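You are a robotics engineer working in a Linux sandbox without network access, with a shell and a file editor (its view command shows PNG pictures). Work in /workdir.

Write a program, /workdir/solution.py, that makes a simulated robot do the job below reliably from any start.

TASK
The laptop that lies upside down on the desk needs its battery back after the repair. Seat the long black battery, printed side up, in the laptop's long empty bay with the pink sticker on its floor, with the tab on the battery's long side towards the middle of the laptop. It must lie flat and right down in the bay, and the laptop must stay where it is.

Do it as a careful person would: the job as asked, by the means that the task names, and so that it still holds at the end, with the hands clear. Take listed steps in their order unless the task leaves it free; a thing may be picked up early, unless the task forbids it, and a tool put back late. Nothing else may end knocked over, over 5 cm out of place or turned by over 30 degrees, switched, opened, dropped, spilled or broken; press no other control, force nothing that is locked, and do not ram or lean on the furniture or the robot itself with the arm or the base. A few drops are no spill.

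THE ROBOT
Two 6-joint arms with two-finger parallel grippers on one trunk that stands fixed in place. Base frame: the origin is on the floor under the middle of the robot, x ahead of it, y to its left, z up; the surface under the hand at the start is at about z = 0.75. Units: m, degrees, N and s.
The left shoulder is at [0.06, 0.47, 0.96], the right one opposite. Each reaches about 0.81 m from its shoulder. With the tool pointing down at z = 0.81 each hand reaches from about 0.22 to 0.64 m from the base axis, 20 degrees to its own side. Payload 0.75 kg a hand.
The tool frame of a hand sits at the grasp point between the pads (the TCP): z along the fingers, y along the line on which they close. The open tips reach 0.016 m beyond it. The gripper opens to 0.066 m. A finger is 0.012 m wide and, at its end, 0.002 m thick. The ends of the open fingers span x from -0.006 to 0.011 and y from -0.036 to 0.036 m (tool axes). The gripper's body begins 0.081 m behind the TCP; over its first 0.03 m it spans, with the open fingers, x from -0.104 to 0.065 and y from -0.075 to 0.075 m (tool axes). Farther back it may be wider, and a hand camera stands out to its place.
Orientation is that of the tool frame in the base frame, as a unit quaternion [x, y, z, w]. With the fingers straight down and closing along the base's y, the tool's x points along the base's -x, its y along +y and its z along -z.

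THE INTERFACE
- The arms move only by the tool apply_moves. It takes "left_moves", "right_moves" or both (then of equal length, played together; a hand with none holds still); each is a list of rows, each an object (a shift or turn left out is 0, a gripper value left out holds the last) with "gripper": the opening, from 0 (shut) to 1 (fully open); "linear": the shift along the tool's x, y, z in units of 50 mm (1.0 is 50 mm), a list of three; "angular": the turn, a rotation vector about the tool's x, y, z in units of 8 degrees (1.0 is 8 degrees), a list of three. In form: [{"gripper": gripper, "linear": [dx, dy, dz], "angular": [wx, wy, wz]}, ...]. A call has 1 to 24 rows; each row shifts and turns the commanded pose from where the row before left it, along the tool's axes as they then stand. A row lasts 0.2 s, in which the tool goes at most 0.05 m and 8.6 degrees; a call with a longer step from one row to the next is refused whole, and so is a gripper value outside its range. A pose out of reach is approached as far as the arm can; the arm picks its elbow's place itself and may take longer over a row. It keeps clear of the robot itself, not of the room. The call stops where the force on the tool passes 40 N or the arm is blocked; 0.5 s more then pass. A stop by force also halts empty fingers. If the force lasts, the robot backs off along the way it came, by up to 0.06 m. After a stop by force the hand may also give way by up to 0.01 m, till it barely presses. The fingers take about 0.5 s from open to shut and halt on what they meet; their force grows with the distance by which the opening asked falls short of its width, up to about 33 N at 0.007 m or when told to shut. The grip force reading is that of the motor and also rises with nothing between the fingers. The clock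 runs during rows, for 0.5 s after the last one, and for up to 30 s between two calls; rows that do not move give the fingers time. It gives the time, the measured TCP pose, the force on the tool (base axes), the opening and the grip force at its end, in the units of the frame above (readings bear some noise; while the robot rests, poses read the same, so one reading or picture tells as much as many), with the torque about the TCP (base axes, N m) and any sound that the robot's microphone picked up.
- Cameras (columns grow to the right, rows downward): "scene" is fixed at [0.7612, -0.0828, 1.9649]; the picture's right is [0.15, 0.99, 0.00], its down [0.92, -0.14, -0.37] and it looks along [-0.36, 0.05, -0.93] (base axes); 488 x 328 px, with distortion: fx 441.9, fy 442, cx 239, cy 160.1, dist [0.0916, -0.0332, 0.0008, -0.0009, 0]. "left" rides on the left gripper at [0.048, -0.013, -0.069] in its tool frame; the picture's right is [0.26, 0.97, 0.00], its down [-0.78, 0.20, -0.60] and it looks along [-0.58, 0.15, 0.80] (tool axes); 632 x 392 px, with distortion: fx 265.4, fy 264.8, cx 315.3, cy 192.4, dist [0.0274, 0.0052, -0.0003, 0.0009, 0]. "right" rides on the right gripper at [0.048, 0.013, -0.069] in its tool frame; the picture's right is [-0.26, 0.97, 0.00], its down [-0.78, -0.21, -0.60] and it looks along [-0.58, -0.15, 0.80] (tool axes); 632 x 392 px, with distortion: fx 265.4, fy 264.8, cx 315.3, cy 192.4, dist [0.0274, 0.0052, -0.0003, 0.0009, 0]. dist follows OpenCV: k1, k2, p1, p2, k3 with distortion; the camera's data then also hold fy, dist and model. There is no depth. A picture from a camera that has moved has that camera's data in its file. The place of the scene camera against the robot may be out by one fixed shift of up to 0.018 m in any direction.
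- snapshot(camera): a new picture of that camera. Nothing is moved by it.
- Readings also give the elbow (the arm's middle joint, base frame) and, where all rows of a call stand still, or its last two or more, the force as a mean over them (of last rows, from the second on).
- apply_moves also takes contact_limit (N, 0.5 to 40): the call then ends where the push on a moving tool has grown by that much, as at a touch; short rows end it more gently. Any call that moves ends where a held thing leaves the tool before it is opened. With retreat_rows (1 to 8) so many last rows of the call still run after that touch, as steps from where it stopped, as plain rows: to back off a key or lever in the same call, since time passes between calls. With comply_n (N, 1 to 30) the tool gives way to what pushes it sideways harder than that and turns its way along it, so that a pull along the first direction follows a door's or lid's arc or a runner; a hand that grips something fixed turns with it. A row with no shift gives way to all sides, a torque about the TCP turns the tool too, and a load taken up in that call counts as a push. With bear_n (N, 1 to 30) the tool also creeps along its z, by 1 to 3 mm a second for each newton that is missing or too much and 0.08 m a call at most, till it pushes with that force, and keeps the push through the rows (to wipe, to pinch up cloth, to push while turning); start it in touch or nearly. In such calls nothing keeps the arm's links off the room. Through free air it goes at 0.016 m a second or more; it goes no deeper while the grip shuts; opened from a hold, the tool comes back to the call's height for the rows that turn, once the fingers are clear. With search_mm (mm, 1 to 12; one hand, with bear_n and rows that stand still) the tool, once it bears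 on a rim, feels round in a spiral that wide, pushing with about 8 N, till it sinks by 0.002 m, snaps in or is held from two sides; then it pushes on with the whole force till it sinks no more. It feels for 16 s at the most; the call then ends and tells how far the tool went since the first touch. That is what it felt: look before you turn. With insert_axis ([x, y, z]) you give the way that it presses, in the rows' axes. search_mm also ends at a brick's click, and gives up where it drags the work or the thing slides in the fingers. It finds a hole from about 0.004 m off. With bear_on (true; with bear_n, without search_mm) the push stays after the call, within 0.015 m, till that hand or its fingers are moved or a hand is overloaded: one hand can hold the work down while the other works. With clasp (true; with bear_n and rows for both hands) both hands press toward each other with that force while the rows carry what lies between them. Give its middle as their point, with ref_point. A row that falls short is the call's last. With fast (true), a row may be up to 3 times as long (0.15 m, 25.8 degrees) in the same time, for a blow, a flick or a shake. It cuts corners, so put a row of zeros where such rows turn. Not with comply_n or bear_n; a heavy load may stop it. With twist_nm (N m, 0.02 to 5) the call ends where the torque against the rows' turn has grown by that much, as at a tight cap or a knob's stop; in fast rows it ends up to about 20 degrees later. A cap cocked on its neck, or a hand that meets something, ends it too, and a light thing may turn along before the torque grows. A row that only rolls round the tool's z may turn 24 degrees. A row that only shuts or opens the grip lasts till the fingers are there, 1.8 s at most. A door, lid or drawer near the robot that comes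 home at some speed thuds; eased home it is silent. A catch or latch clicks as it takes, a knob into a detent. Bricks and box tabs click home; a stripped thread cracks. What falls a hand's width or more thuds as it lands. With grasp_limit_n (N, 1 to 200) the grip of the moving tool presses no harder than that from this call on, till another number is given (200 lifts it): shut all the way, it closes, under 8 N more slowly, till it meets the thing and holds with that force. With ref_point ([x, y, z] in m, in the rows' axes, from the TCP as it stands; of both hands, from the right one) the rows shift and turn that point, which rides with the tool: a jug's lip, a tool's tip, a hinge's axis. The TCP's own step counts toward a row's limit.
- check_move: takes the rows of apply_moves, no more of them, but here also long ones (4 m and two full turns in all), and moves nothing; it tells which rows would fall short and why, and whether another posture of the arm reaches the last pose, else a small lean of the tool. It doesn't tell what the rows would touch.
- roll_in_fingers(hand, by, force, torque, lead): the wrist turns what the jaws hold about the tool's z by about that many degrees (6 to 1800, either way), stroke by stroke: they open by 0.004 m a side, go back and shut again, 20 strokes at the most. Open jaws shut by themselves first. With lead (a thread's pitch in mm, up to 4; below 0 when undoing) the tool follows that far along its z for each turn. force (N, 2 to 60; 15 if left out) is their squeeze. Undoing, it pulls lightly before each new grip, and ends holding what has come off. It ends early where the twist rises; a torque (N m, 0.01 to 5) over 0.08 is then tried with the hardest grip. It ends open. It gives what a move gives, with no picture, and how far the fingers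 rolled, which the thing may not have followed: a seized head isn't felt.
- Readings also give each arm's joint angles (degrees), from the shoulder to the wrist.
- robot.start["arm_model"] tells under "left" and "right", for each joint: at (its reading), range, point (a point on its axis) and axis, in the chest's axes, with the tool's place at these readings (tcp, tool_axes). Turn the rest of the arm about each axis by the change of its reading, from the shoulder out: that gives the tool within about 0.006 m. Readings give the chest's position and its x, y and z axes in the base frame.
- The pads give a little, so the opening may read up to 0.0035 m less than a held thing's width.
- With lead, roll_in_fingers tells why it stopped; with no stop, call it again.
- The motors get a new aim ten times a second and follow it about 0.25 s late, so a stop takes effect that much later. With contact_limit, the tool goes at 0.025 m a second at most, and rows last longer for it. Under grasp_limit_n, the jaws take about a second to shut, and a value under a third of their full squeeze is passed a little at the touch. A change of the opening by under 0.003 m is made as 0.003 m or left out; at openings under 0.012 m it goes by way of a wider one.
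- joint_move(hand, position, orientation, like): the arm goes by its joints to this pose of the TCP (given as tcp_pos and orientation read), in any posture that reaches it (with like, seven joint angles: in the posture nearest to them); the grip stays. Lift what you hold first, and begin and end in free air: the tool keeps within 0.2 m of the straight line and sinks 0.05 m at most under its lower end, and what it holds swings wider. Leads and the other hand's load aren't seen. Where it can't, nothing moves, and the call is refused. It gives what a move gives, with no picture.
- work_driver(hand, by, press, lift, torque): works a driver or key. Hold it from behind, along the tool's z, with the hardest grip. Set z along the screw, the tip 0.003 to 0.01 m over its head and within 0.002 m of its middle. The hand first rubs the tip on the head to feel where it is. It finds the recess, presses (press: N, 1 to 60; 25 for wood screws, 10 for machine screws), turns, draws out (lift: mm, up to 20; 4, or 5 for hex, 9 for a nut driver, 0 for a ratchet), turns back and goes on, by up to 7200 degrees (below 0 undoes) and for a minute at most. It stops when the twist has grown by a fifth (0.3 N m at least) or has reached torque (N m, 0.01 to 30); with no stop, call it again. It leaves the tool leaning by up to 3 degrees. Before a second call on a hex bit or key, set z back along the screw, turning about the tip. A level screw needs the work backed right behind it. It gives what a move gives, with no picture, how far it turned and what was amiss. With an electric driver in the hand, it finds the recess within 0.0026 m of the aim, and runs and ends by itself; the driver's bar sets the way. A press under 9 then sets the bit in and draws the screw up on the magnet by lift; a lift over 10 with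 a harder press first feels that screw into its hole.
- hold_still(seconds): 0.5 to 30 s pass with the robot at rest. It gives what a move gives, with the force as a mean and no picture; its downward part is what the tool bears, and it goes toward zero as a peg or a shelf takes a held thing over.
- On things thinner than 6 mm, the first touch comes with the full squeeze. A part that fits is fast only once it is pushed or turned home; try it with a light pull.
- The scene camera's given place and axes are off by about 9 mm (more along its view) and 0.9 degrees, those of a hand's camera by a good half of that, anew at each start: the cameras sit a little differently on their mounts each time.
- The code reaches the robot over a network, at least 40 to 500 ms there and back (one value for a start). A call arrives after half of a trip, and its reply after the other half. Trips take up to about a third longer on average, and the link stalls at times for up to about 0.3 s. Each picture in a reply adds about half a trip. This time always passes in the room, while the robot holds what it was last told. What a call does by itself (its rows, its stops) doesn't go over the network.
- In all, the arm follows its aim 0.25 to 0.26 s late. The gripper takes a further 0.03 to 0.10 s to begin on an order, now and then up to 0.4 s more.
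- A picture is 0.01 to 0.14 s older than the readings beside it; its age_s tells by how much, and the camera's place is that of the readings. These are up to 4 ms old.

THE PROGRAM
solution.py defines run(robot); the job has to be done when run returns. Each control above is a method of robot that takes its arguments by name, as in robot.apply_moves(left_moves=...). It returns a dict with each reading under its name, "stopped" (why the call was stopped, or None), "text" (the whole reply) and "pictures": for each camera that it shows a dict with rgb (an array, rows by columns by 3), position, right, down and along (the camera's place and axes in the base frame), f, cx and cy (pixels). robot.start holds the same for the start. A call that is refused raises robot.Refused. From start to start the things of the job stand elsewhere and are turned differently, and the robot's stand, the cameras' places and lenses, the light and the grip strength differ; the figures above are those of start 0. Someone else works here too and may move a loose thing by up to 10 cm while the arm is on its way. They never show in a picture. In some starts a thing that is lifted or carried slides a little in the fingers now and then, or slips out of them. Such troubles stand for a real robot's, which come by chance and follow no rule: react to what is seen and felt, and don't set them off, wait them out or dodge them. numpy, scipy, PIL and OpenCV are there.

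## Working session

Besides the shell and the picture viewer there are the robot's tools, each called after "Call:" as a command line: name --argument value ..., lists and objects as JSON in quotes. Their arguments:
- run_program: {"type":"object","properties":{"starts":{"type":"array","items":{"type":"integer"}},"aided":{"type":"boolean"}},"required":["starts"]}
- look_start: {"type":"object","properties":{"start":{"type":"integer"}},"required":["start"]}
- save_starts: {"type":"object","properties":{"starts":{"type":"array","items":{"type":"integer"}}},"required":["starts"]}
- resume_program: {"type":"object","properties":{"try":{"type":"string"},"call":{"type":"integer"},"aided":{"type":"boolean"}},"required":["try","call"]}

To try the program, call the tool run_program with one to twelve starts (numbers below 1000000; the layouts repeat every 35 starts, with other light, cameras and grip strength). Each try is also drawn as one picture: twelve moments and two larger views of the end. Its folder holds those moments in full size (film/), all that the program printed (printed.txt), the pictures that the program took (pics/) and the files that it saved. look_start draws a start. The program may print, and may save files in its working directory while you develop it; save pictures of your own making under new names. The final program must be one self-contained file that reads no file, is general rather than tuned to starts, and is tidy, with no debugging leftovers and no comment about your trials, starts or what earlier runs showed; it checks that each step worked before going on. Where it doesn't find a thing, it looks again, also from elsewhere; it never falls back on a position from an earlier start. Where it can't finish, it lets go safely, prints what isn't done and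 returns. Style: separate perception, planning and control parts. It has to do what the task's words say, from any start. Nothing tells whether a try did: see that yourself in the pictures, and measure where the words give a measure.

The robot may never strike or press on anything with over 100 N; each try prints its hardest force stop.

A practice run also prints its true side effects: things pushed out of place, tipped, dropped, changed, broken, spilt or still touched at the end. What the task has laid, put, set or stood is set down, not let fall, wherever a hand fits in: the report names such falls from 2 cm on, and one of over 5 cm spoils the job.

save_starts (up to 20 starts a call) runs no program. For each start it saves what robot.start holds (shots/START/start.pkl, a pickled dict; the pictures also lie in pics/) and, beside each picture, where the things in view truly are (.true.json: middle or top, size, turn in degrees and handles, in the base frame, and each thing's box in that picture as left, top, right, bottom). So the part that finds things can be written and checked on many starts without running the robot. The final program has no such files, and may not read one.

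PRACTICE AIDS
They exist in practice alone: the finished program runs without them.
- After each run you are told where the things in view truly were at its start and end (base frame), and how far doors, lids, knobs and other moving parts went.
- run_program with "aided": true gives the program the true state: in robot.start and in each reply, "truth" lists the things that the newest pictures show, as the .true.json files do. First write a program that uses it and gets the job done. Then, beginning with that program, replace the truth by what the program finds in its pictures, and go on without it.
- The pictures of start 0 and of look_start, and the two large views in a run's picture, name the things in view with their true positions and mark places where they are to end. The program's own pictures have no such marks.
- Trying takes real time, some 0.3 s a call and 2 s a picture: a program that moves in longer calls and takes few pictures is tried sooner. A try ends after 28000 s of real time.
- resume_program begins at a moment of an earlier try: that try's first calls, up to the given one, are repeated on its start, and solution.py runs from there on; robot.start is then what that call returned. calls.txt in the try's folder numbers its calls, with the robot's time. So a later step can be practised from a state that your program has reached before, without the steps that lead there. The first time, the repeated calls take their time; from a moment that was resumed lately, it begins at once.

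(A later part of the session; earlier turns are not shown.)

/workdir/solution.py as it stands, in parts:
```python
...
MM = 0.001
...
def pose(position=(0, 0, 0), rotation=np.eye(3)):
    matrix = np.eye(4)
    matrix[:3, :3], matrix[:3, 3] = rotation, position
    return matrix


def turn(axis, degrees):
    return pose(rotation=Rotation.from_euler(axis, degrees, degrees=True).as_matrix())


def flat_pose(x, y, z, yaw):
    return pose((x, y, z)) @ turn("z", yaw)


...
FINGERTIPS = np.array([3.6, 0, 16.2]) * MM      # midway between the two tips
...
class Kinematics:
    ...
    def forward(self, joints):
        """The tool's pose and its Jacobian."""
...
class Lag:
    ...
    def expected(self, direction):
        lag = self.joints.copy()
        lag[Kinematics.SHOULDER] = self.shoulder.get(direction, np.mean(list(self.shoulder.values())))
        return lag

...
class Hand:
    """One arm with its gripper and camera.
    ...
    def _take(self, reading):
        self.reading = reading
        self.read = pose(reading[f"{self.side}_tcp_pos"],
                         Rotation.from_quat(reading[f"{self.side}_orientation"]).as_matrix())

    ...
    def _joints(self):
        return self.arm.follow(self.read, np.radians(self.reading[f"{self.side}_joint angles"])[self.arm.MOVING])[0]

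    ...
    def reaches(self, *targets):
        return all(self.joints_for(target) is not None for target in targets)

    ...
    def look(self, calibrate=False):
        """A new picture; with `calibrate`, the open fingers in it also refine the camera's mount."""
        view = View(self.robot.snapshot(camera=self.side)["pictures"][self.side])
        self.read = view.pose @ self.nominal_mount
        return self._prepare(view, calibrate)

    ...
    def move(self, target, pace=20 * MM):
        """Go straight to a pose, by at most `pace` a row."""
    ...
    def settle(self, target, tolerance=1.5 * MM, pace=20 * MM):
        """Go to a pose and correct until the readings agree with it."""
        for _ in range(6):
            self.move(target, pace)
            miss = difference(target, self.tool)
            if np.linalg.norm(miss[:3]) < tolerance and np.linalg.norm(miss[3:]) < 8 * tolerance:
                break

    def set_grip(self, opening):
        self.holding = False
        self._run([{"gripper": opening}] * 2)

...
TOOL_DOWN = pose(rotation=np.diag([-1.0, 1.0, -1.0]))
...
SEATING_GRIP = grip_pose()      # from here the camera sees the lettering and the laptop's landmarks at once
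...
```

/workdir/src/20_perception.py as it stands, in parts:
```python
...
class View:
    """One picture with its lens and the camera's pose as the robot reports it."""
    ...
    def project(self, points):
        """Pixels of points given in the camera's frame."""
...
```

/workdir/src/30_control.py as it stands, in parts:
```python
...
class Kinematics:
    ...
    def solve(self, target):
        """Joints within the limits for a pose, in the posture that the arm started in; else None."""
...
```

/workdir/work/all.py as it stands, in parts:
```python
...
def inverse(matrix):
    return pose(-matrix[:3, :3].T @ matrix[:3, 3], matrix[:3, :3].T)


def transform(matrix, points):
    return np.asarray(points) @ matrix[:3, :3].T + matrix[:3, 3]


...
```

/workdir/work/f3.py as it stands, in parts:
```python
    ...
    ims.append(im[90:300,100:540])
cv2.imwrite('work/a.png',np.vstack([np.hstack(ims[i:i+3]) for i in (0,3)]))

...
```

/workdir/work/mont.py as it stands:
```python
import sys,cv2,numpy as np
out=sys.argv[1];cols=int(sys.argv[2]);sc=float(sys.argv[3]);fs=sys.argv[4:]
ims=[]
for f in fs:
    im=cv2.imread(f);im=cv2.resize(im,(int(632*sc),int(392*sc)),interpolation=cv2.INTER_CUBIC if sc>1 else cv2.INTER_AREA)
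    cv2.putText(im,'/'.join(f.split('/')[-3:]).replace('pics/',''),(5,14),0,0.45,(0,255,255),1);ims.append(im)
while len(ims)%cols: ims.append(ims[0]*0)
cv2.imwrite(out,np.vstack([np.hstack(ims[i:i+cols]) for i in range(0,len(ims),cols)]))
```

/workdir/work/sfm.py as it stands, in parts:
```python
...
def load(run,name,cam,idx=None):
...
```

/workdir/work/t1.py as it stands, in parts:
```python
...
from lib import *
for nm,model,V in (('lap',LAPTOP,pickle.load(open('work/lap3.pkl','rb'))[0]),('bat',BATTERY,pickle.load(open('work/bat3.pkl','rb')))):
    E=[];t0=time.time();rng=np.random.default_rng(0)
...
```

View /workdir/runs/007_start0/film.png

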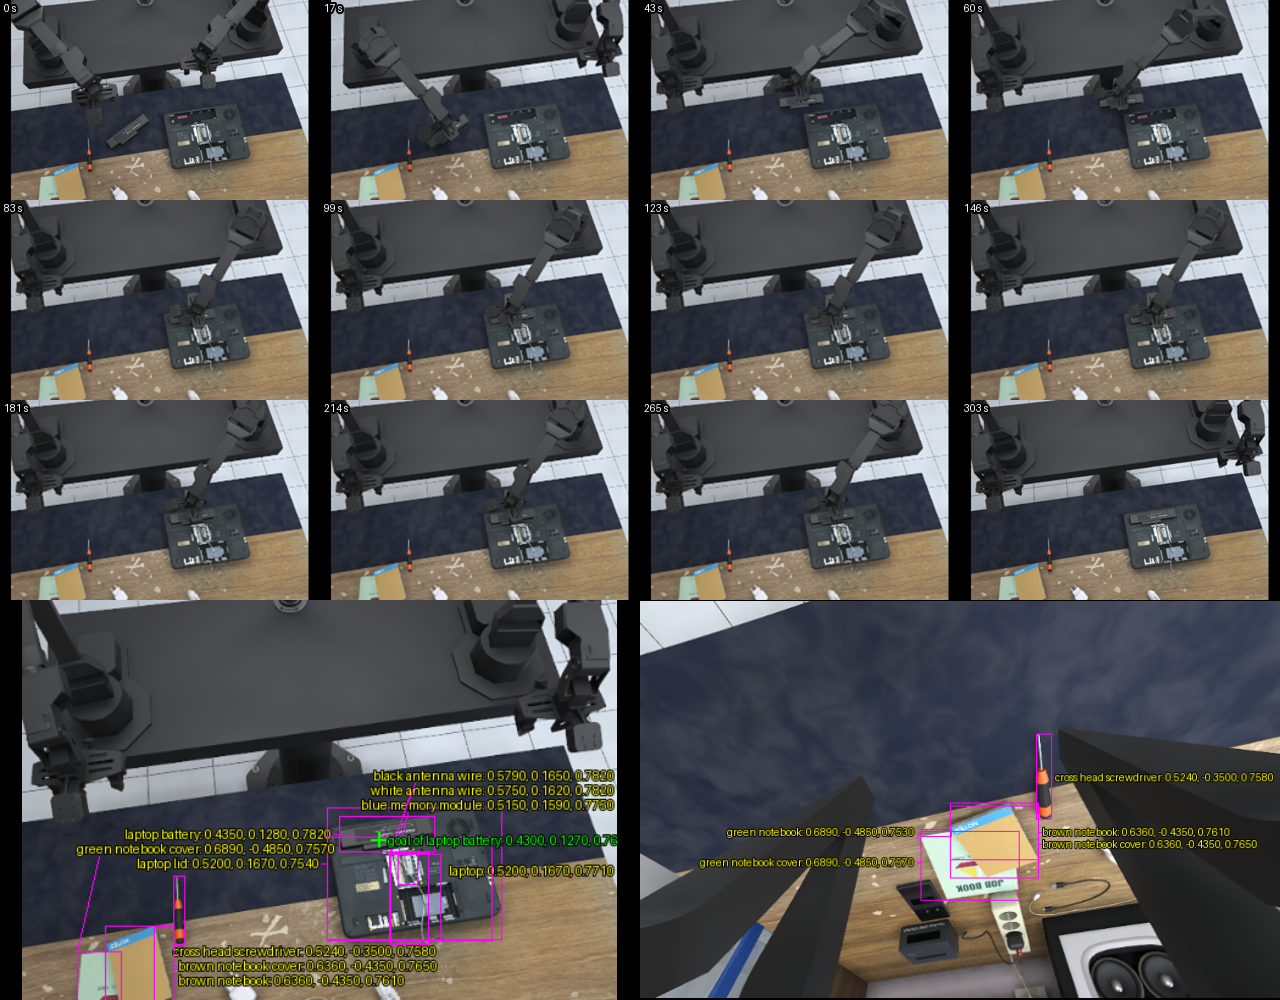

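```bash
cd /workdir; ls work; cat work/lib.py; python3 - <<'E'
import pickle, numpy as np
V,X,obs,res=pickle.load(open('work/lap3.pkl','rb'))
print(len(V), V[0].keys() if isinstance(V[0],dict) else V[0])
for i,v in enumerate(V):
    T=v['T']; C=np.linalg.inv(T)
    print(i, (C[:3,3]*1e3).round(0), C[:3,2].round(2))
E
```

```text
a.png
all.py
b.png
b1.py
b2.py
b3.py
b4.py
bat1.pkl
bat2.pkl
bat3.pkl
build.sh
common.py
dev.py
f1.py
f2.py
f3.py
kin.py
label.py
label.txt
lap1.pkl
lap2.pkl
lap3.pkl
lib.py
mask.png
mont.py
o1.py
o2.py
o3.py
ov.py
p1.py
sc0.png
sc1.png
sc2.png
sfm.py
t1.py
t2.py
import glob
_ns={}
exec(compile(''.join(open(f).read() for f in sorted(glob.glob('/workdir/src/*.py'))),'/workdir/work/all.py','exec'),globals())
open('/workdir/work/all.py','w').write(''.join(open(f).read() for f in sorted(glob.glob('/workdir/src/*.py'))))
import pickle,json,time
np.set_printoptions(precision=2,suppress=True,linewidth=200)
def tool_of(r,c): return pose(r[c+'_tcp_pos'],Rotation.from_quat(r[c+'_orientation']).as_matrix())
def tw(T):
    d=difference(T,np.eye(4));return np.r_[d[:3]*1e3,np.degrees(d[3:])]
44 dict_keys(['p', 'T', 'Two', 'mask', 'm', 'i', 'truth', 'cam', 'T0'])
0 [-48.  -9. 213.] [ 0.55  0.15 -0.83]
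1 [ 22.  32. 261.] [ 0.56  0.13 -0.82]
2 [-23. -66. 143.] [ 0.56  0.13 -0.82]
3 [-27.  -9. 126.] [ 0.54  0.15 -0.83]
4 [-28.  59. 130.] [ 0.54  0.15 -0.83]
5 [-27. 130. 131.] [ 0.54  0.14 -0.83]
6 [ 32. 132. 139.] [ 0.56  0.13 -0.82]
7 [ 35.  65. 140.] [ 0.56  0.13 -0.82]
8 [ 35.  -5. 142.] [ 0.56  0.13 -0.82]
9 [ 34. -65. 143.] [ 0.56  0.13 -0.82]
10 [ 93. -28. 142.] [ 0.56  0.13 -0.82]
11 [ 93.  40. 123.] [ 0.53  0.14 -0.84]
12 [ 93. 120. 123.] [ 0.53  0.14 -0.84]
13 [25. 19. 94.] [ 0.55  0.14 -0.83]
14 [10. 21. 89.] [ 0.53  0.22 -0.82]
15 [ 23. -97. 103.] [ 0.54  0.21 -0.82]
16 [ 35.  21. 180.] [ 0.2  -0.56 -0.8 ]
17 [ 36.  21. 123.] [ 0.21 -0.56 -0.8 ]
18 [37. 20. 99.] [ 0.21 -0.56 -0.8 ]
19 [28. 72. 87.] [ 0.18 -0.55 -0.81]
20 [ 44. -46. 101.] [ 0.2  -0.56 -0.8 ]
21 [ 85.   1. 109.] [ 0.2  -0.56 -0.8 ]
22 [88. 60. 95.] [ 0.18 -0.55 -0.81]
23 [132.  38. 161.] [ 0.2  -0.57 -0.8 ]
24 [ 53. 127. 129.] [ 0.18 -0.56 -0.81]
25 [ 97.  -6. 184.] [-0.57 -0.23 -0.79]
26 [ 90.  41. 113.] [-0.56 -0.23 -0.79]
27 [101. -56. 109.] [-0.57 -0.23 -0.79]
28 [151.  28. 105.] [-0.58 -0.22 -0.78]
29 [ 66. -69. 182.] [-0.24  0.54 -0.81]
30 [ 68. -70. 124.] [-0.23  0.54 -0.81]
31 [ 69. -70.  98.] [-0.23  0.54 -0.81]
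32 [55.  1. 89.] [-0.24  0.55 -0.8 ]
33 [  74. -117.  100.] [-0.24  0.54 -0.8 ]
34 [109. -16.  93.] [-0.26  0.55 -0.79]
35 [111.  36.  94.] [-0.26  0.55 -0.8 ]
36 [152.  22. 159.] [-0.24  0.54 -0.81]
37 [-49. -11. 220.] [ 0.54  0.11 -0.83]
38 [-45. -14. 153.] [ 0.55  0.11 -0.83]
39 [-45. -15. 113.] [ 0.55  0.11 -0.82]
40 [-85. -12.  94.] [ 0.53  0.14 -0.84]
41 [-16.  49. 116.] [ 0.15 -0.62 -0.77]
42 [ 17. -46. 120.] [-0.19  0.52 -0.83]
43 [ 67.  18. 115.] [-0.59 -0.22 -0.78]
```

```bash
cd /workdir; cat > work/c1.py <<'E'
exec(open('/workdir/work/lib.py').read())
V,X,obs,res=pickle.load(open('work/lap3.pkl','rb'))
tiles=[]
for i in (4,5,7,19,24,26,32,35,41):
    v=V[i]; view=View(v['p']); T=v['T']
    c=view.project(transform(T,np.array([[0.02,0.097,-0.004]])))[0]
    d=np.linalg.norm(transform(T,np.array([0.02,0.097,-0.004])))
    half=0.03*265/d
    M=np.array([[2*half/420,0,c[0]-half],[0,2*half/420,c[1]-half]])
    im=cv2.warpAffine(view.rgb,M,(420,420),flags=cv2.INTER_CUBIC|cv2.WARP_INVERSE_MAP)
    im=(255*(im/255.)**0.55).astype(np.uint8)
    for P,col in (((0.0235,0.106,0),(255,0,0)),((-0.0235,0.106,0),(0,255,0)),((0.0235,0.08,0),(255,255,0))):
        q=(view.project(transform(T,np.array([P])))[0]-M[:,2])/M[0,0]
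        cv2.circle(im,tuple(int(a) for a in q),3,col,-1)
    cv2.putText(im,str(i),(5,20),0,0.7,(255,255,0),2)
    tiles.append(im)
cv2.imwrite('work/a.png',np.vstack([np.hstack(tiles[k:k+3]) for k in (0,3,6)])[...,::-1])
E
python3 work/c1.py
```

```text
(no output)
```

View /workdir/work/a.png

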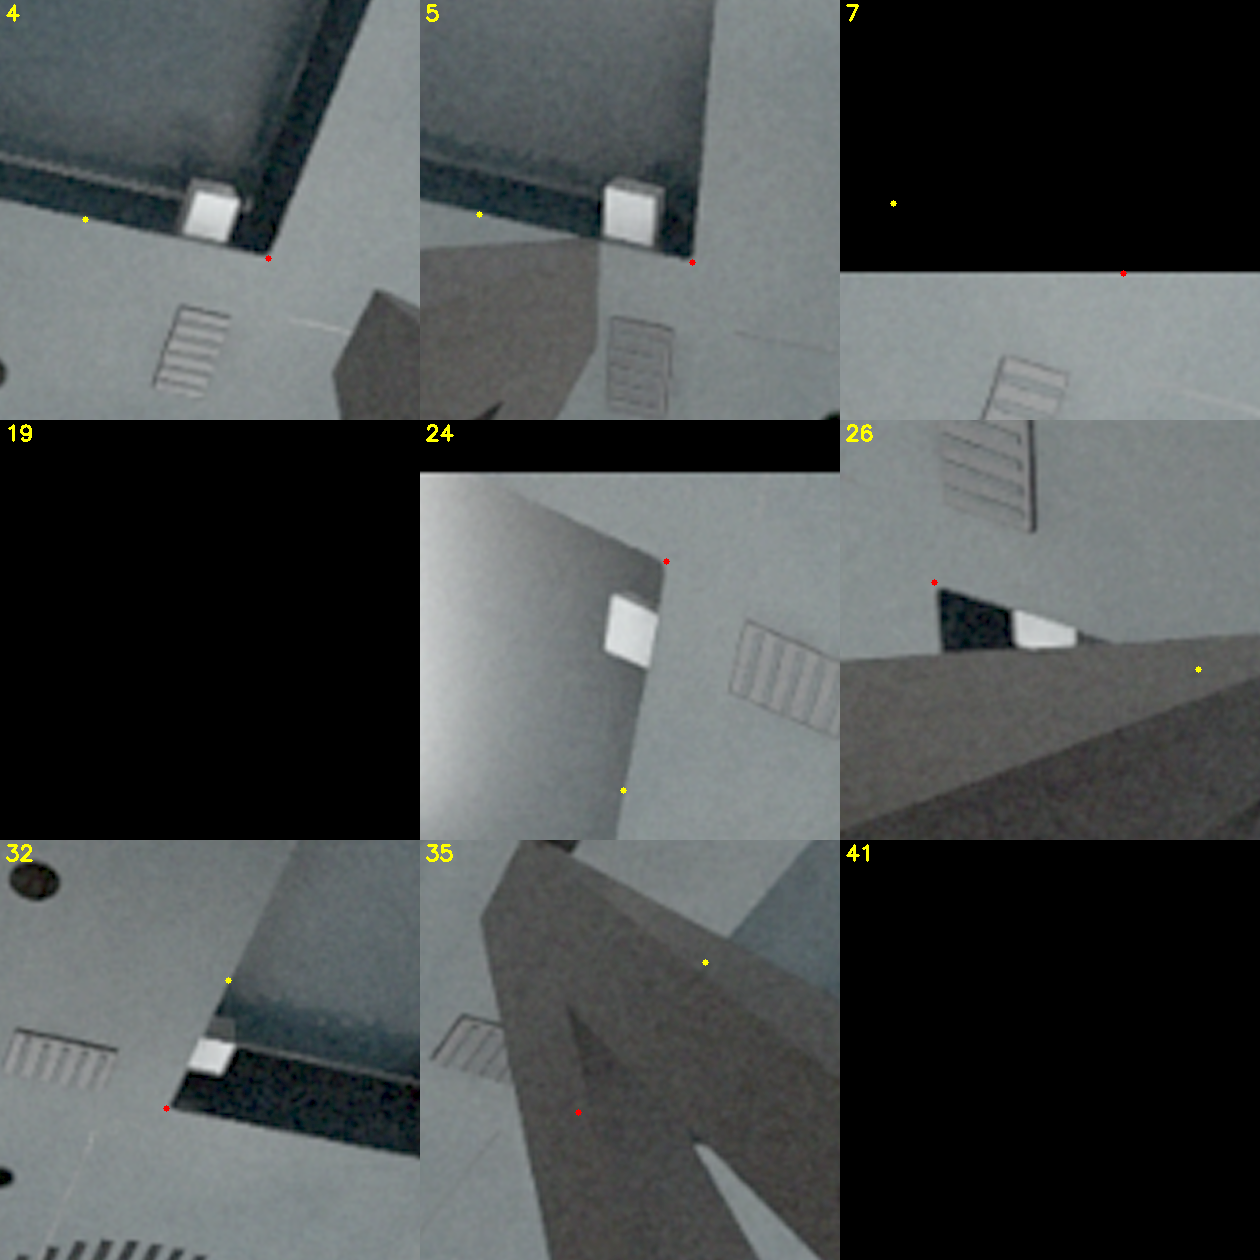

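```bash
cd /workdir; cat > work/c2.py <<'E'
exec(open('/workdir/work/lib.py').read())
V,X,obs,res=pickle.load(open('work/lap3.pkl','rb'))
def ray(i,tile,px):
    v=V[i]; view=View(v['p']); T=v['T']
    c=view.project(transform(T,np.array([[0.02,0.097,-0.004]])))[0]
    d=np.linalg.norm(transform(T,np.array([0.02,0.097,-0.004])))
    half=0.03*265/d
    q=(np.array(px)-np.array([tile%3,tile//3])*420)*2*half/420+c-half
    n=cv2.undistortPoints(q[None,None].astype(float),view.lens,view.distortion)[0,0]
    C=inverse(T); r=C[:3,:3]@np.r_[n,1]
    return C[:3,3],r/np.linalg.norm(r)
def tri(*rs):
    A=sum(np.eye(3)-np.outer(r,r) for o,r in rs); b=sum((np.eye(3)-np.outer(r,r))@o for o,r in rs)
    P=np.linalg.solve(A,b); return P*1e3,[round(np.linalg.norm(np.cross(P-o,r))*1e3,2) for o,r in rs]
print('nose +y',tri(ray(4,0,(238,195)),ray(5,1,(656,193)),ray(24,4,(612,594)),ray(32,6,(224,1075))))
print('nose -y',tri(ray(4,0,(195,190)),ray(5,1,(605,188)),ray(24,4,(606,645)),ray(32,6,(236,1044))))
print('root +y',tri(ray(4,0,(230,241)),ray(5,1,(655,246))))
print('root -y',tri(ray(4,0,(186,235)),ray(5,1,(604,238))))
for i,t,p in ((4,0,(230,241)),(5,1,(655,246)),(4,0,(186,235)),(5,1,(604,238))):
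    o,r=ray(i,t,p); print((o+r*(0.0235-o[0])/r[0])*1e3)
print('corner',tri(ray(4,0,(268,254)),ray(5,1,(693,257)),ray(24,4,(665,565)),ray(32,6,(171,1108))))
E
python3 work/c2.py
```

```text
nose +y (array([ 17.02, 100.07,  -3.3 ]), [np.float64(0.27), np.float64(0.23), np.float64(0.52), np.float64(0.42)])
nose -y (array([17.55, 94.12, -3.41]), [np.float64(0.19), np.float64(0.23), np.float64(0.41), np.float64(0.34)])
root +y (array([ 23.26, 100.74,  -2.41]), [np.float64(0.1), np.float64(0.1)])
root -y (array([23.62, 94.41, -2.1 ]), [np.float64(0.09), np.float64(0.09)])
[ 23.5  101.02  -3.33]
[ 23.5  100.65  -2.78]
[23.5  94.39 -2.04]
[23.5  94.55 -1.52]
corner (array([ 23.03, 105.8 ,  -0.24]), [np.float64(0.03), np.float64(0.25), np.float64(0.44), np.float64(0.26)])
```

```bash
cd /workdir; cat > work/c3.py <<'E'
exec(open('/workdir/work/lib.py').read())
V=pickle.load(open('work/bat3.pkl','rb'))
tiles=[]
P0=np.array([0.02,0.092,-0.006])
for i,v in enumerate(V):
    view=View(v['p']); T=v['T']
    C=inverse(T)[:3,3]
    c=view.project(transform(T,P0[None]))[0]
    if not(10<c[0]<620 and 10<c[1]<380) or C[0]<0.025: continue
    d=np.linalg.norm(transform(T,P0))
    half=0.03*265/d
    M=np.array([[2*half/400,0,c[0]-half],[0,2*half/400,c[1]-half]])
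    im=cv2.warpAffine(view.rgb,M,(400,400),flags=cv2.INTER_CUBIC|cv2.WARP_INVERSE_MAP)
    im=(255*(im/255.)**0.5).astype(np.uint8)
    cv2.putText(im,str(i)+' '+str((C*1e3).round()),(5,20),0,0.6,(255,255,0),2)
    tiles.append(im)
print(len(tiles))
tiles=tiles[:9]+[np.zeros_like(tiles[0])]*9
cv2.imwrite('work/a.png',np.vstack([np.hstack(tiles[k:k+3]) for k in (0,3,6)])[...,::-1])
E
python3 work/c3.py; sed -n 60,100p runs/007_start0/calls.txt | cut -c1-150
```

```text
7
60 72.6 s apply_moves
61 72.7 s snapshot
62 75.9 s apply_moves
63 76.0 s snapshot
64 78.1 s apply_moves
65 78.2 s snapshot
66 79.6 s apply_moves
67 79.7 s snapshot
68 81.3 s apply_moves
69 81.4 s snapshot
70 83.3 s apply_moves
71 83.4 s snapshot
72 85.2 s apply_moves
73 86.2 s apply_moves
74 86.3 s snapshot
75 88.3 s apply_moves
76 88.4 s snapshot
77 90.3 s apply_moves
78 90.4 s snapshot
79 91.9 s apply_moves
80 92.8 s apply_moves
81 93.6 s apply_moves
82 93.7 s snapshot
83 94.9 s apply_moves
84 95.0 s snapshot
85 96.3 s apply_moves
86 96.4 s snapshot
87 97.6 s apply_moves
88 97.7 s snapshot
89 99.0 s apply_moves
90 99.8 s apply_moves
91 100.6 s apply_moves
92 101.4 s apply_moves
93 102.2 s apply_moves
94 103.0 s apply_moves
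95 103.1 s snapshot
96 104.6 s apply_moves
97 105.4 s apply_moves
98 106.2 s apply_moves
99 107.0 s apply_moves
100 107.8 s apply_moves
```

View /workdir/work/a.png

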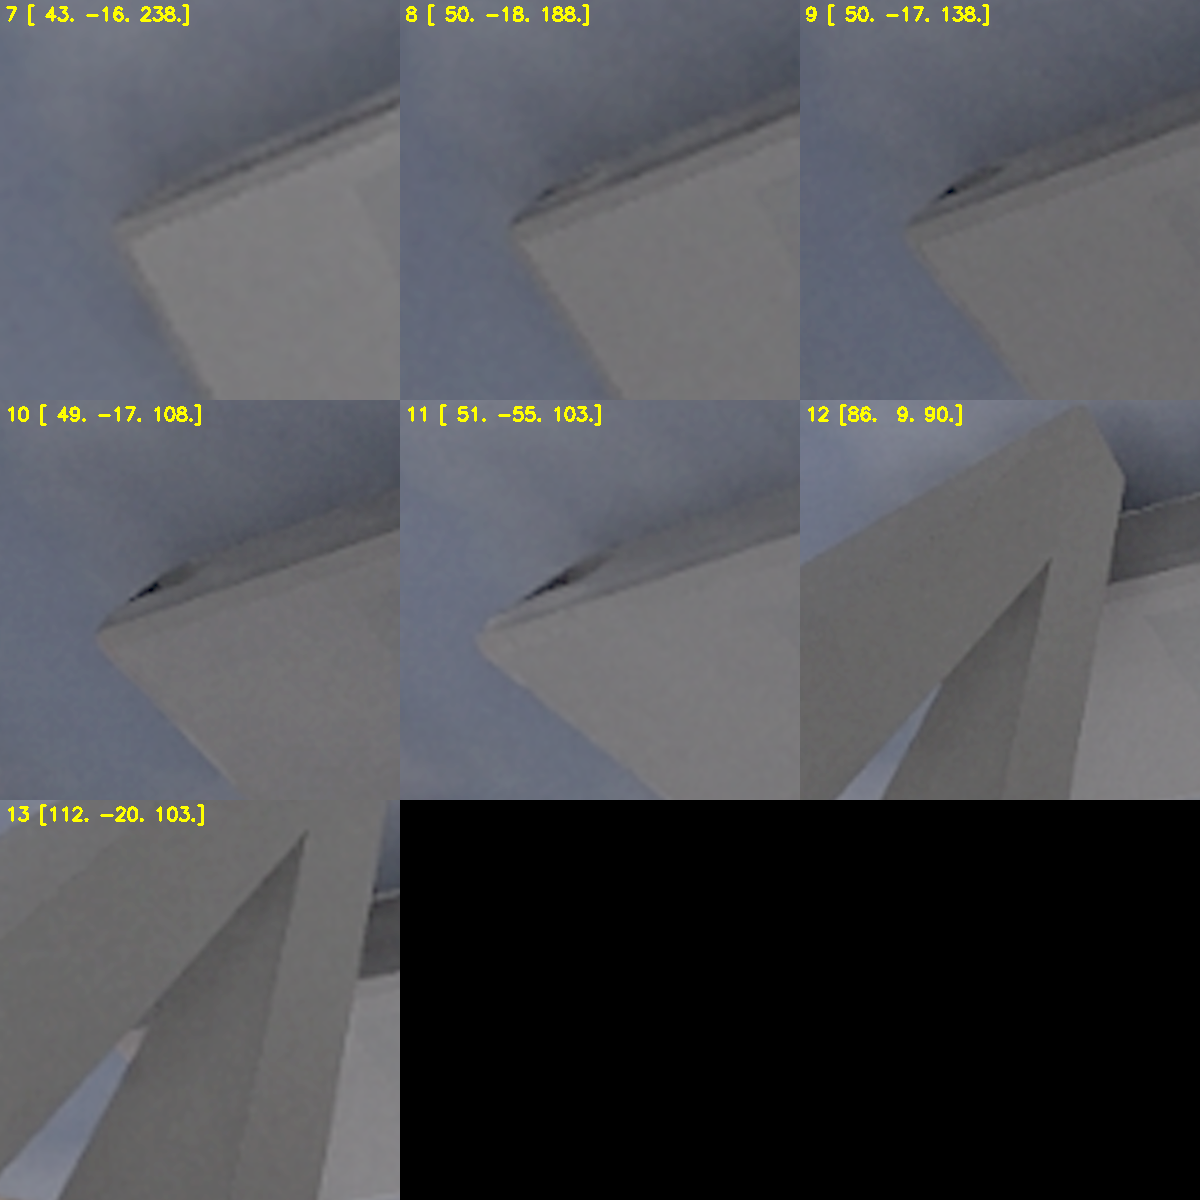

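```bash
cd /workdir
cat > work/exp1.py <<'E'


import pickle
np.set_printoptions(precision=1, suppress=True, linewidth=200)
class R:
    def __init__(s, r):
        s._r=r; s.start=pickle.load(open('/workdir/shots/0/start.pkl','rb')); s.Refused=r.Refused
    def __getattr__(s,k): return getattr(s._r,k)
def show(robot,tag,o=None):
    if o: print(tag,o['left_tcp_pos'],o['left_ft_force'],o['stopped'],[l for l in o['text'].split('\n') if not l.startswith(('left_','right_','chest','time'))])
    t=robot.snapshot(camera='left')['truth']
    print('   ',[(x['name'][-10:],x['centre'],x.get('tilt'),x.get('now')) for x in t if x['name'] in('laptop','laptop battery','battery lock slider')])
def run(robot):
    r=R(robot); h=Hand(r,'left'); h._take(robot.start)
    h.aim=h.arm.forward(h._joints()-h.lag.expected(-1))[0]
    h.misreading=np.r_[0,0,-0.0003,np.radians([-3.4,0.8,0])]
    h.mount=pose(np.array([0.6,-3.3,6.6])*MM)@h.nominal_mount
    bay=flat_pose(0.4335,0.1303,0.781,-0.5)
    h.set_grip(0)
    P=lambda z: bay@pose((0.008,0.085,z))@turn('z',-90)@TOOL_DOWN@pose(-FINGERTIPS)
    h.move(P(0.04)); h.settle(P(0.022),3*MM)
    show(robot,'above',h.reading)
    for n in (3,6,10,15,20,25):
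        o=robot.apply_moves(left_moves=[{"linear":[0,0,0]}]*8,bear_n=n)
        show(robot,f'bear {n}',o)
    o=robot.apply_moves(left_moves=[{"linear":[0,0,-0.3]}]*4)
    show(robot,'up',o)
E
cat src/[0-4]*.py work/exp1.py > solution.py
```

```text
(no output)
```

Call:
resume_program --try "007_start0" --call 73 --aided true

```text
start 0: the program ran to its end; ended at 107 s after 19 calls; force stops 0; side effects: none; picture: runs/008_start0/film.png
truly, at the start (base frame, m): laptop battery middle [0.452, -0.169, 0.759], turned -61.0 degrees; battery bay top [0.43, 0.128, 0.766], turned -90.0 degrees; case screw middle [0.406, 0.011, 0.777], turned -90.0 degrees; memory clip on the battery side middle [0.48, 0.17, 0.777], slid to 0.0 (shut 0.0, open 0.004); battery lock slider middle [0.461, 0.225, 0.777], slid to 0.0 (shut 0.0, open 0.006); blue memory module middle [0.515, 0.16, 0.775], turned -90.0 degrees; laptop middle [0.52, 0.168, 0.771], turned -90.0 degrees; cross head screwdriver middle [0.524, -0.35, 0.758], turned -90.0 degrees; laptop lid middle [0.52, 0.167, 0.754], turned to -0.0 degrees (shut 0.0, open 130.0); white antenna wire middle [0.574, 0.162, 0.782]; black antenna wire middle [0.578, 0.165, 0.782]; brown notebook cover middle [0.636, -0.435, 0.765], turned to -0.0 degrees (shut 0.0, open 180.0); brown notebook middle [0.636, -0.435, 0.761], turned -78.0 degrees; usb charger middle [0.704, -0.238, 0.764], turned 124.0 degrees; white usb plug middle [0.742, -0.213, 0.764], turned 124.0 degrees
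truly, at the end (base frame, m): laptop battery middle [0.435, 0.126, 0.782], turned -90.0 degrees; battery bay top [0.43, 0.127, 0.766], turned -90.0 degrees; battery lock slider middle [0.461, 0.225, 0.777], slid to 0.0001 (shut 0.0, open 0.006); laptop middle [0.52, 0.167, 0.771], turned -90.0 degrees; blue memory module middle [0.515, 0.159, 0.775], turned -90.0 degrees; laptop lid middle [0.52, 0.167, 0.754], turned to -0.0 degrees (shut 0.0, open 130.0); white antenna wire middle [0.574, 0.162, 0.782]; black antenna wire middle [0.578, 0.165, 0.782]; cross head screwdriver middle [0.524, -0.35, 0.758], turned -90.0 degrees; crumpled tissue middle [0.767, 0.065, 0.76]; brown notebook cover middle [0.636, -0.435, 0.765], turned to -0.0 degrees (shut 0.0, open 180.0); brown notebook middle [0.636, -0.435, 0.761], turned -78.0 degrees; green notebook cover middle [0.689, -0.485, 0.757], turned to -0.0 degrees (shut 0.0, open 180.0); green notebook middle [0.689, -0.485, 0.753], turned -94.0 degrees; green memory module middle [0.857, 0.099, 0.752], turned -45.0 degrees
truly, parts that move: memory clip on the battery side slides from 0 (shut) to 4 (open) mm: 0 at the start, 0 to 0 on the way, 0 at the end; battery lock slider slides from 0 (shut) to 6 (open) mm: 0 at the start, 0 to 1.4 on the way, 0.1 at the end; laptop lid turns from 0 (shut) to 130 (open) degrees: -0 at the start, -0 to -0 on the way, -0 at the end; brown notebook cover turns from 0 (shut) to 180 (open) degrees: -0 at the start, -0 to -0 on the way, -0 at the end; green notebook cover turns from 0 (shut) to 180 (open) degrees: -0 at the start, -0 to -0 on the way, -0 at the end
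above [0.443, 0.2112, 0.8206] [-1.5, 0.8, 4.1] None ["left joints allow a turn about the tool's z of: [120.0, -220.0]"]
    [('op battery', [0.435, 0.127, 0.782], 3, None), ('ock slider', [0.461, 0.225, 0.777], None, 0.0001), ('laptop', [0.52, 0.168, 0.771], 0, None)]
bear 3 [0.4439, 0.2118, 0.8111] [3.0, -2.4, 12.1] None ["left joints allow a turn about the tool's z of: [120.0, -220.0]"]
    [('op battery', [0.436, 0.127, 0.782], 4, None), ('ock slider', [0.462, 0.225, 0.777], None, 0.0012), ('laptop', [0.52, 0.168, 0.771], 0, None)]
bear 6 [0.4438, 0.2118, 0.8108] [-2.4, 1.5, 10.7] None ["left joints allow a turn about the tool's z of: [120.0, -220.0]"]
    [('op battery', [0.435, 0.127, 0.782], 4, None), ('ock slider', [0.462, 0.225, 0.777], None, 0.0014), ('laptop', [0.52, 0.168, 0.771], 0, None)]
bear 10 [0.444, 0.2117, 0.8108] [2.6, -3.3, 14.9] None ["left joints allow a turn about the tool's z of: [120.0, -220.0]"]
    [('op battery', [0.436, 0.127, 0.782], 4, None), ('ock slider', [0.462, 0.225, 0.777], None, 0.0014), ('laptop', [0.52, 0.168, 0.771], 0, None)]
bear 15 [0.4443, 0.2111, 0.8109] [-2.4, -0.7, 17.6] None ["left joints allow a turn about the tool's z of: [120.0, -220.0]"]
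    [('op battery', [0.436, 0.127, 0.782], 3, None), ('ock slider', [0.462, 0.225, 0.777], None, 0.0014), ('laptop', [0.52, 0.168, 0.771], 0, None)]
bear 20 [0.4446, 0.2109, 0.8109] [-0.4, -1.1, 23.5] None ["left joints allow a turn about the tool's z of: [120.0, -220.0]"]
    [('op battery', [0.436, 0.127, 0.781], 3, None), ('ock slider', [0.462, 0.225, 0.777], None, 0.0014), ('laptop', [0.52, 0.167, 0.771], 0, None)]
bear 25 [0.4448, 0.2106, 0.8109] [-2.6, 0.0, 29.2] None ["left joints allow a turn about the tool's z of: [120.0, -220.0]"]
    [('op battery', [0.436, 0.126, 0.781], 3, None), ('ock slider', [0.462, 0.225, 0.777], None, 0.0014), ('laptop', [0.52, 0.167, 0.771], 0, None)]
up [0.4372, 0.2154, 0.833] [0.8, 0.7, -9.0] None ["left joints allow a turn about the tool's z of: [120.0, -220.0]"]
    [('op battery', [0.435, 0.126, 0.782], 7, None), ('ock slider', [0.461, 0.225, 0.777], None, 0.0001), ('laptop', [0.52, 0.167, 0.771], 0, None)]
```

```bash
cd /workdir
cat > work/exp2.py <<'E'


import pickle
np.set_printoptions(precision=1, suppress=True, linewidth=200)
class R:
    def __init__(s, r):
        s._r=r; s.start=pickle.load(open('/workdir/shots/0/start.pkl','rb')); s.Refused=r.Refused
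    def __getattr__(s,k): return getattr(s._r,k)
Q=np.array([0.33,-0.08,0.92]); P0=np.array([0.022,0.095,-0.009])
B=lambda yaw,roll: pose(Q)@turn('z',yaw)@turn('y',roll)@pose(-P0)
L=lambda d,pitch=65: pose(Q+d)@turn('x',-pitch)@turn('z',-90)@TOOL_DOWN
SET=[(0,0),(25,0),(50,0),(75,0),(75,-25),(50,-25),(25,-25),(50,-45),(75,-45)]
def run(robot):
    r=R(robot); l=Hand(r,'left'); h=Hand(r,'right')
    for k in (l,h):
        k._take(robot.start); k.aim=k.arm.forward(k._joints()-k.lag.expected(-1))[0]
    h.move(B(0,0)@SEATING_GRIP)
    l.move(L(np.array([0,0.15,0.05]))); l.settle(L(np.array([0,0.03,0.015])),3*MM)
    for yaw,roll in SET:
        if h.reaches(B(yaw,roll)@SEATING_GRIP):
            h.settle(B(yaw,roll)@SEATING_GRIP,4*MM); l.look(); print(yaw,roll)
    l.move(L(np.array([0,0.15,0.05])))
E
cat src/[0-4]*.py work/exp2.py > solution.py; python3 - <<'E'
exec(open('/workdir/solution.py').read())
class X: Refused=Exception
r=R(X); l=Hand(r,'left'); h=Hand(r,'right')
print(l.reaches(L(np.array([0,0.15,0.05])),L(np.array([0,0.03,0.015]))),[h.reaches(B(*s)@SEATING_GRIP) for s in SET])
E
```

```text
True [True, True, True, True, True, True, True, True, True]
```

Call:
resume_program --try "007_start0" --call 17 --aided true

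```text
start 0: the program ran to its end; ended at 76 s after 35 calls; force stops 0; side effects: laptop battery is still touched; picture: runs/009_start0/film.png
truly, at the start (base frame, m): laptop battery middle [0.452, -0.169, 0.759], turned -61.0 degrees; battery bay top [0.43, 0.128, 0.766], turned -90.0 degrees; case screw middle [0.406, 0.011, 0.777], turned -90.0 degrees; memory clip on the battery side middle [0.48, 0.17, 0.777], slid to 0.0 (shut 0.0, open 0.004); battery lock slider middle [0.461, 0.225, 0.777], slid to 0.0 (shut 0.0, open 0.006); blue memory module middle [0.515, 0.16, 0.775], turned -90.0 degrees; laptop middle [0.52, 0.168, 0.771], turned -90.0 degrees; cross head screwdriver middle [0.524, -0.35, 0.758], turned -90.0 degrees; laptop lid middle [0.52, 0.167, 0.754], turned to -0.0 degrees (shut 0.0, open 130.0); white antenna wire middle [0.574, 0.162, 0.782]; black antenna wire middle [0.578, 0.165, 0.782]; brown notebook cover middle [0.636, -0.435, 0.765], turned to -0.0 degrees (shut 0.0, open 180.0); brown notebook middle [0.636, -0.435, 0.761], turned -78.0 degrees; usb charger middle [0.704, -0.238, 0.764], turned 124.0 degrees; white usb plug middle [0.742, -0.213, 0.764], turned 124.0 degrees
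truly, at the end (base frame, m): laptop battery middle [0.424, -0.12, 0.906], turned -17.0 degrees; battery bay top [0.43, 0.128, 0.766], turned -90.0 degrees; blue memory module middle [0.515, 0.16, 0.775], turned -90.0 degrees; cross head screwdriver middle [0.524, -0.35, 0.758], turned -90.0 degrees; laptop middle [0.52, 0.168, 0.771], turned -90.0 degrees; laptop lid middle [0.52, 0.167, 0.754], turned to -0.0 degrees (shut 0.0, open 130.0); white antenna wire middle [0.574, 0.162, 0.782]; black antenna wire middle [0.578, 0.165, 0.782]; usb charger middle [0.704, -0.238, 0.764], turned 124.0 degrees; white usb plug middle [0.742, -0.213, 0.764], turned 124.0 degrees; brown notebook cover middle [0.636, -0.435, 0.765], turned to -0.0 degrees (shut 0.0, open 180.0); brown notebook middle [0.636, -0.435, 0.761], turned -78.0 degrees; crumpled tissue middle [0.767, 0.065, 0.76]
truly, parts that move: memory clip on the battery side slides from 0 (shut) to 4 (open) mm: 0 at the start, 0 to 0 on the way, 0 at the end; battery lock slider slides from 0 (shut) to 6 (open) mm: 0 at the start, 0 to 0 on the way, 0 at the end; laptop lid turns from 0 (shut) to 130 (open) degrees: -0 at the start, -0 to -0 on the way, -0 at the end; brown notebook cover turns from 0 (shut) to 180 (open) degrees: -0 at the start, -0 to -0 on the way, -0 at the end; green notebook cover turns from 0 (shut) to 180 (open) degrees: -0 at the start, -0 to -0 on the way, -0 at the end
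0 0
25 0
50 0
75 0
75 -25
50 -25
25 -25
50 -45
75 -45
```

```bash
cd /workdir; ls runs/009_start0/pics/*left.png; python3 work/mont.py work/a.png 3 0.75 $(ls runs/009_start0/pics/*left.png | tail -9)
```

```text
runs/009_start0/pics/037_left.png
runs/009_start0/pics/041_left.png
runs/009_start0/pics/044_left.png
runs/009_start0/pics/048_left.png
runs/009_start0/pics/051_left.png
runs/009_start0/pics/055_left.png
runs/009_start0/pics/057_left.png
runs/009_start0/pics/060_left.png
runs/009_start0/pics/063_left.png
```

View /workdir/work/a.png

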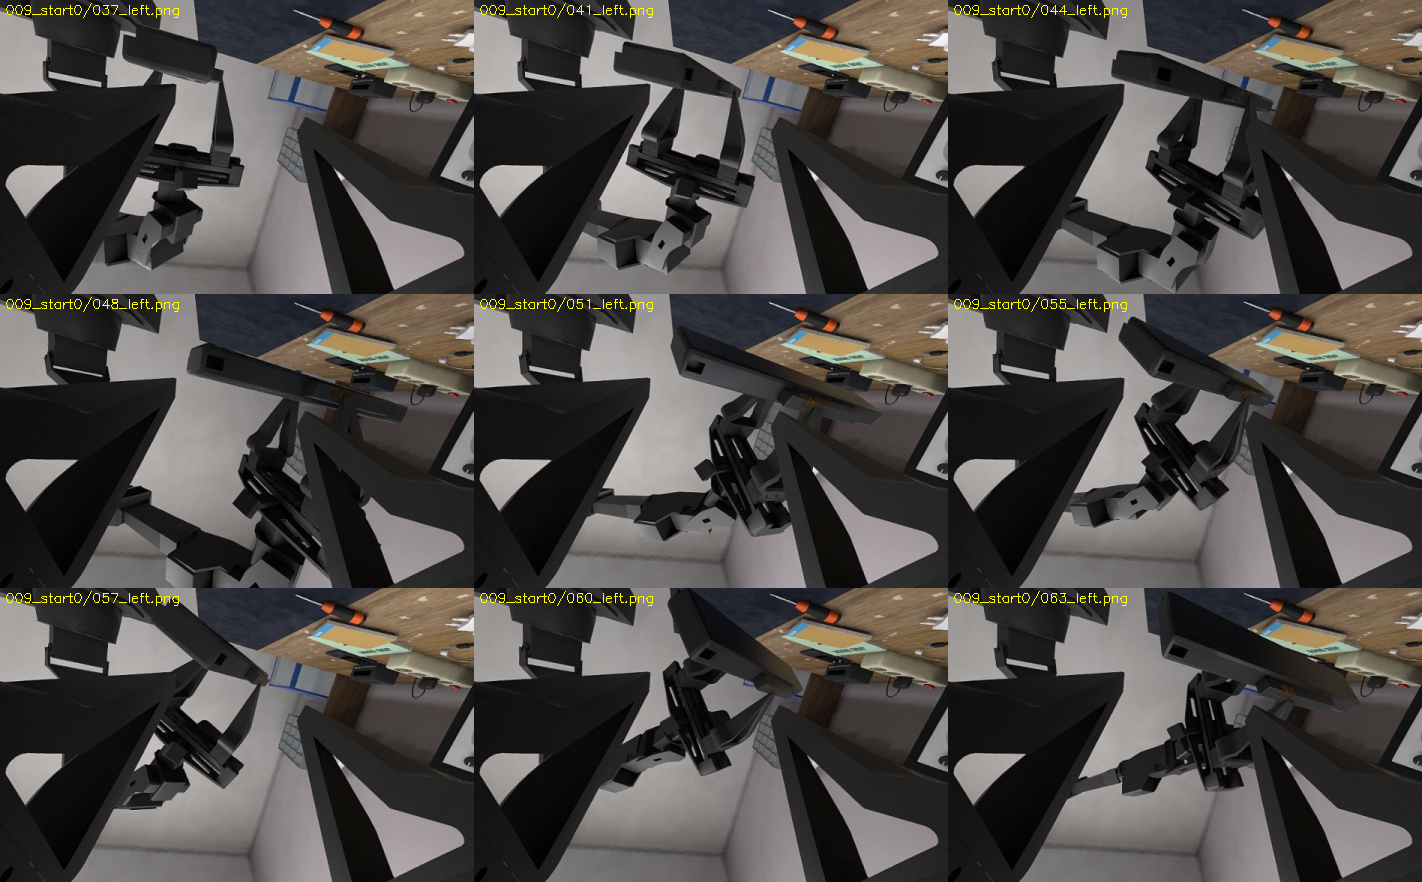

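```bash
cd /workdir; python3 - <<'E'
import cv2,numpy as np
t=[]
for n,(x,y) in (('037',(130,10)),('041',(170,30)),('048',(230,40)),('051',(240,25)),('063',(265,-10+10)),('048',(390,80))):
    im=cv2.imread(f'runs/009_start0/pics/{n}_left.png')[y:y+120,x:x+170]
    im=cv2.resize(im,None,fx=4,fy=4,interpolation=cv2.INTER_CUBIC)
    t.append(cv2.rotate((255*np.clip(im/140.,0,1)**0.6).astype(np.uint8),cv2.ROTATE_180))
cv2.imwrite('work/a.png',np.vstack([np.hstack(t[k:k+2]) for k in (0,2,4)]))
E
```

```text
(no output)
```

View /workdir/work/a.png

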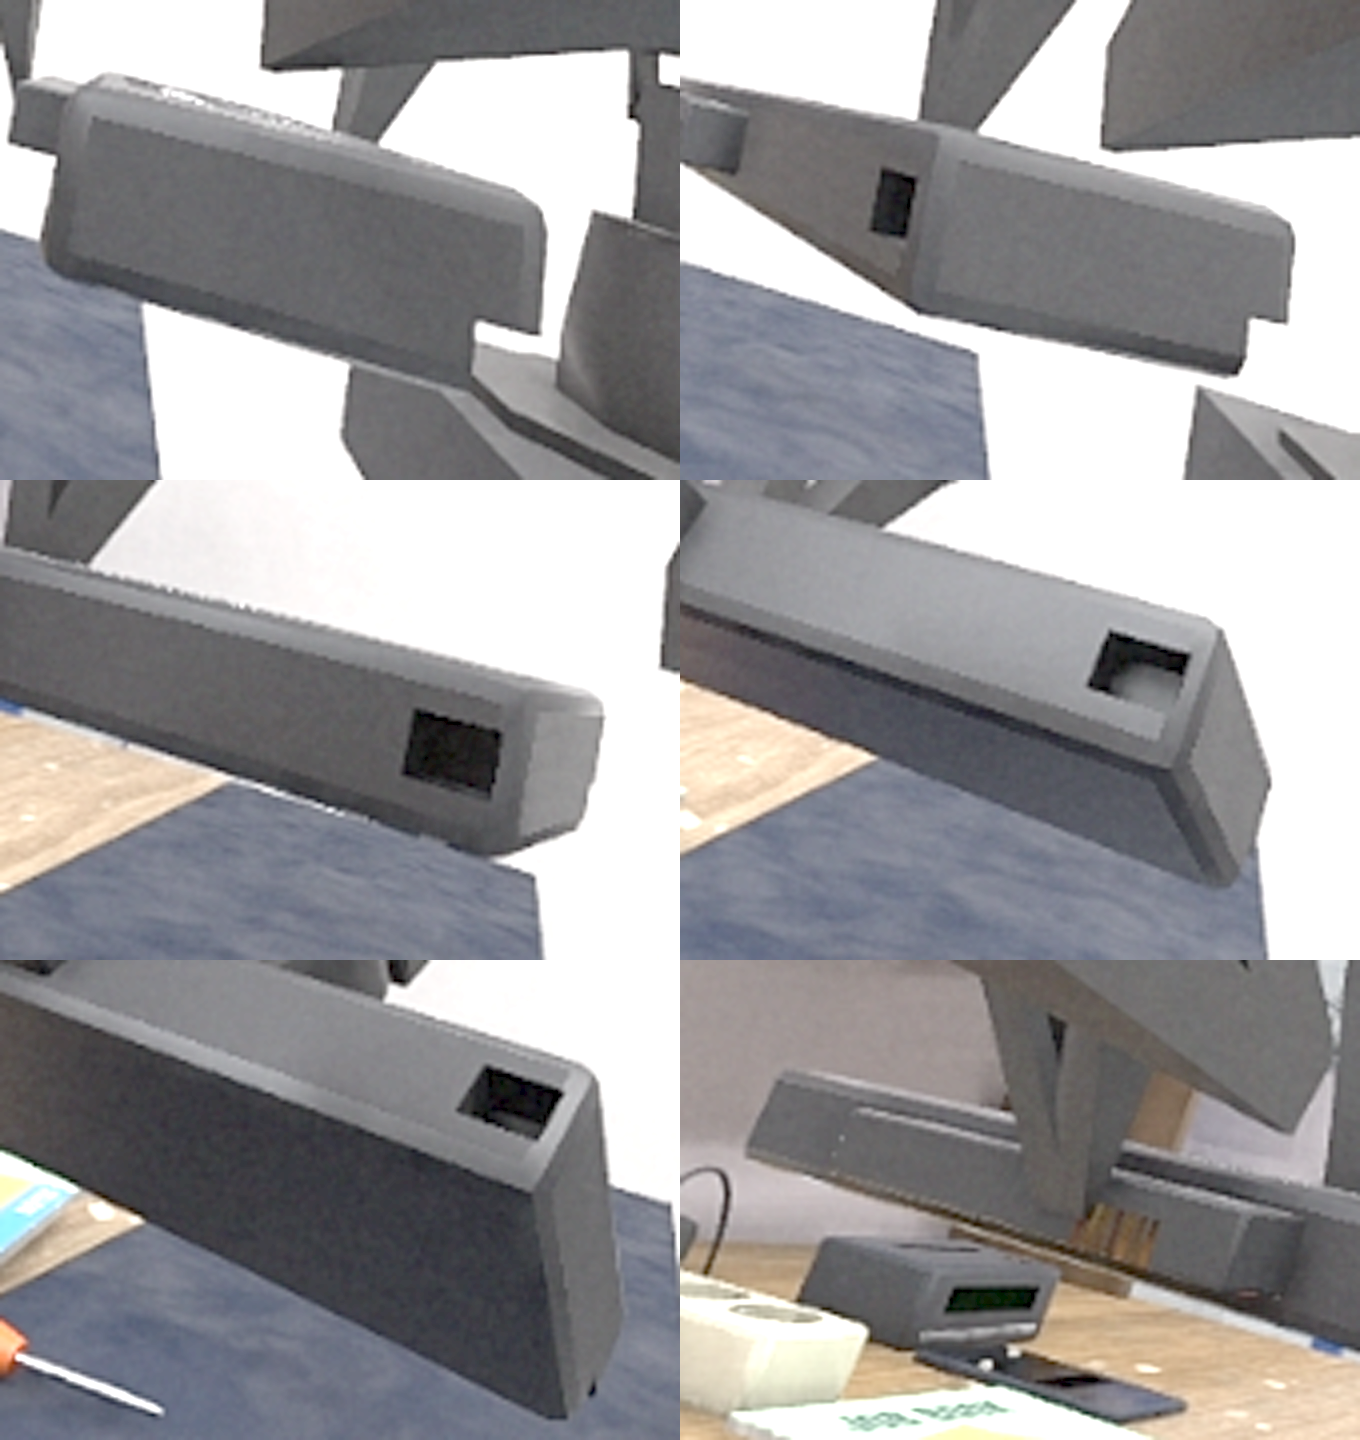

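```bash
cd /workdir
python3 - <<'E'
exec(open('/workdir/work/lib.py').read())
V,X,obs,res=pickle.load(open('work/lap3.pkl','rb'))
t=[]
for i in (26,27,43,39):
    v=V[i]; view=View(v['p']); T=v['T']
    im=cv2.resize(view.rgb,None,fx=1.1,fy=1.1,interpolation=cv2.INTER_CUBIC)
    t.append((255*np.clip(im/160.,0,1)**0.6).astype(np.uint8))
cv2.imwrite('work/a.png',np.vstack([np.hstack(t[k:k+2]) for k in (0,2)])[...,::-1])
E
```

```text
(no output)
```

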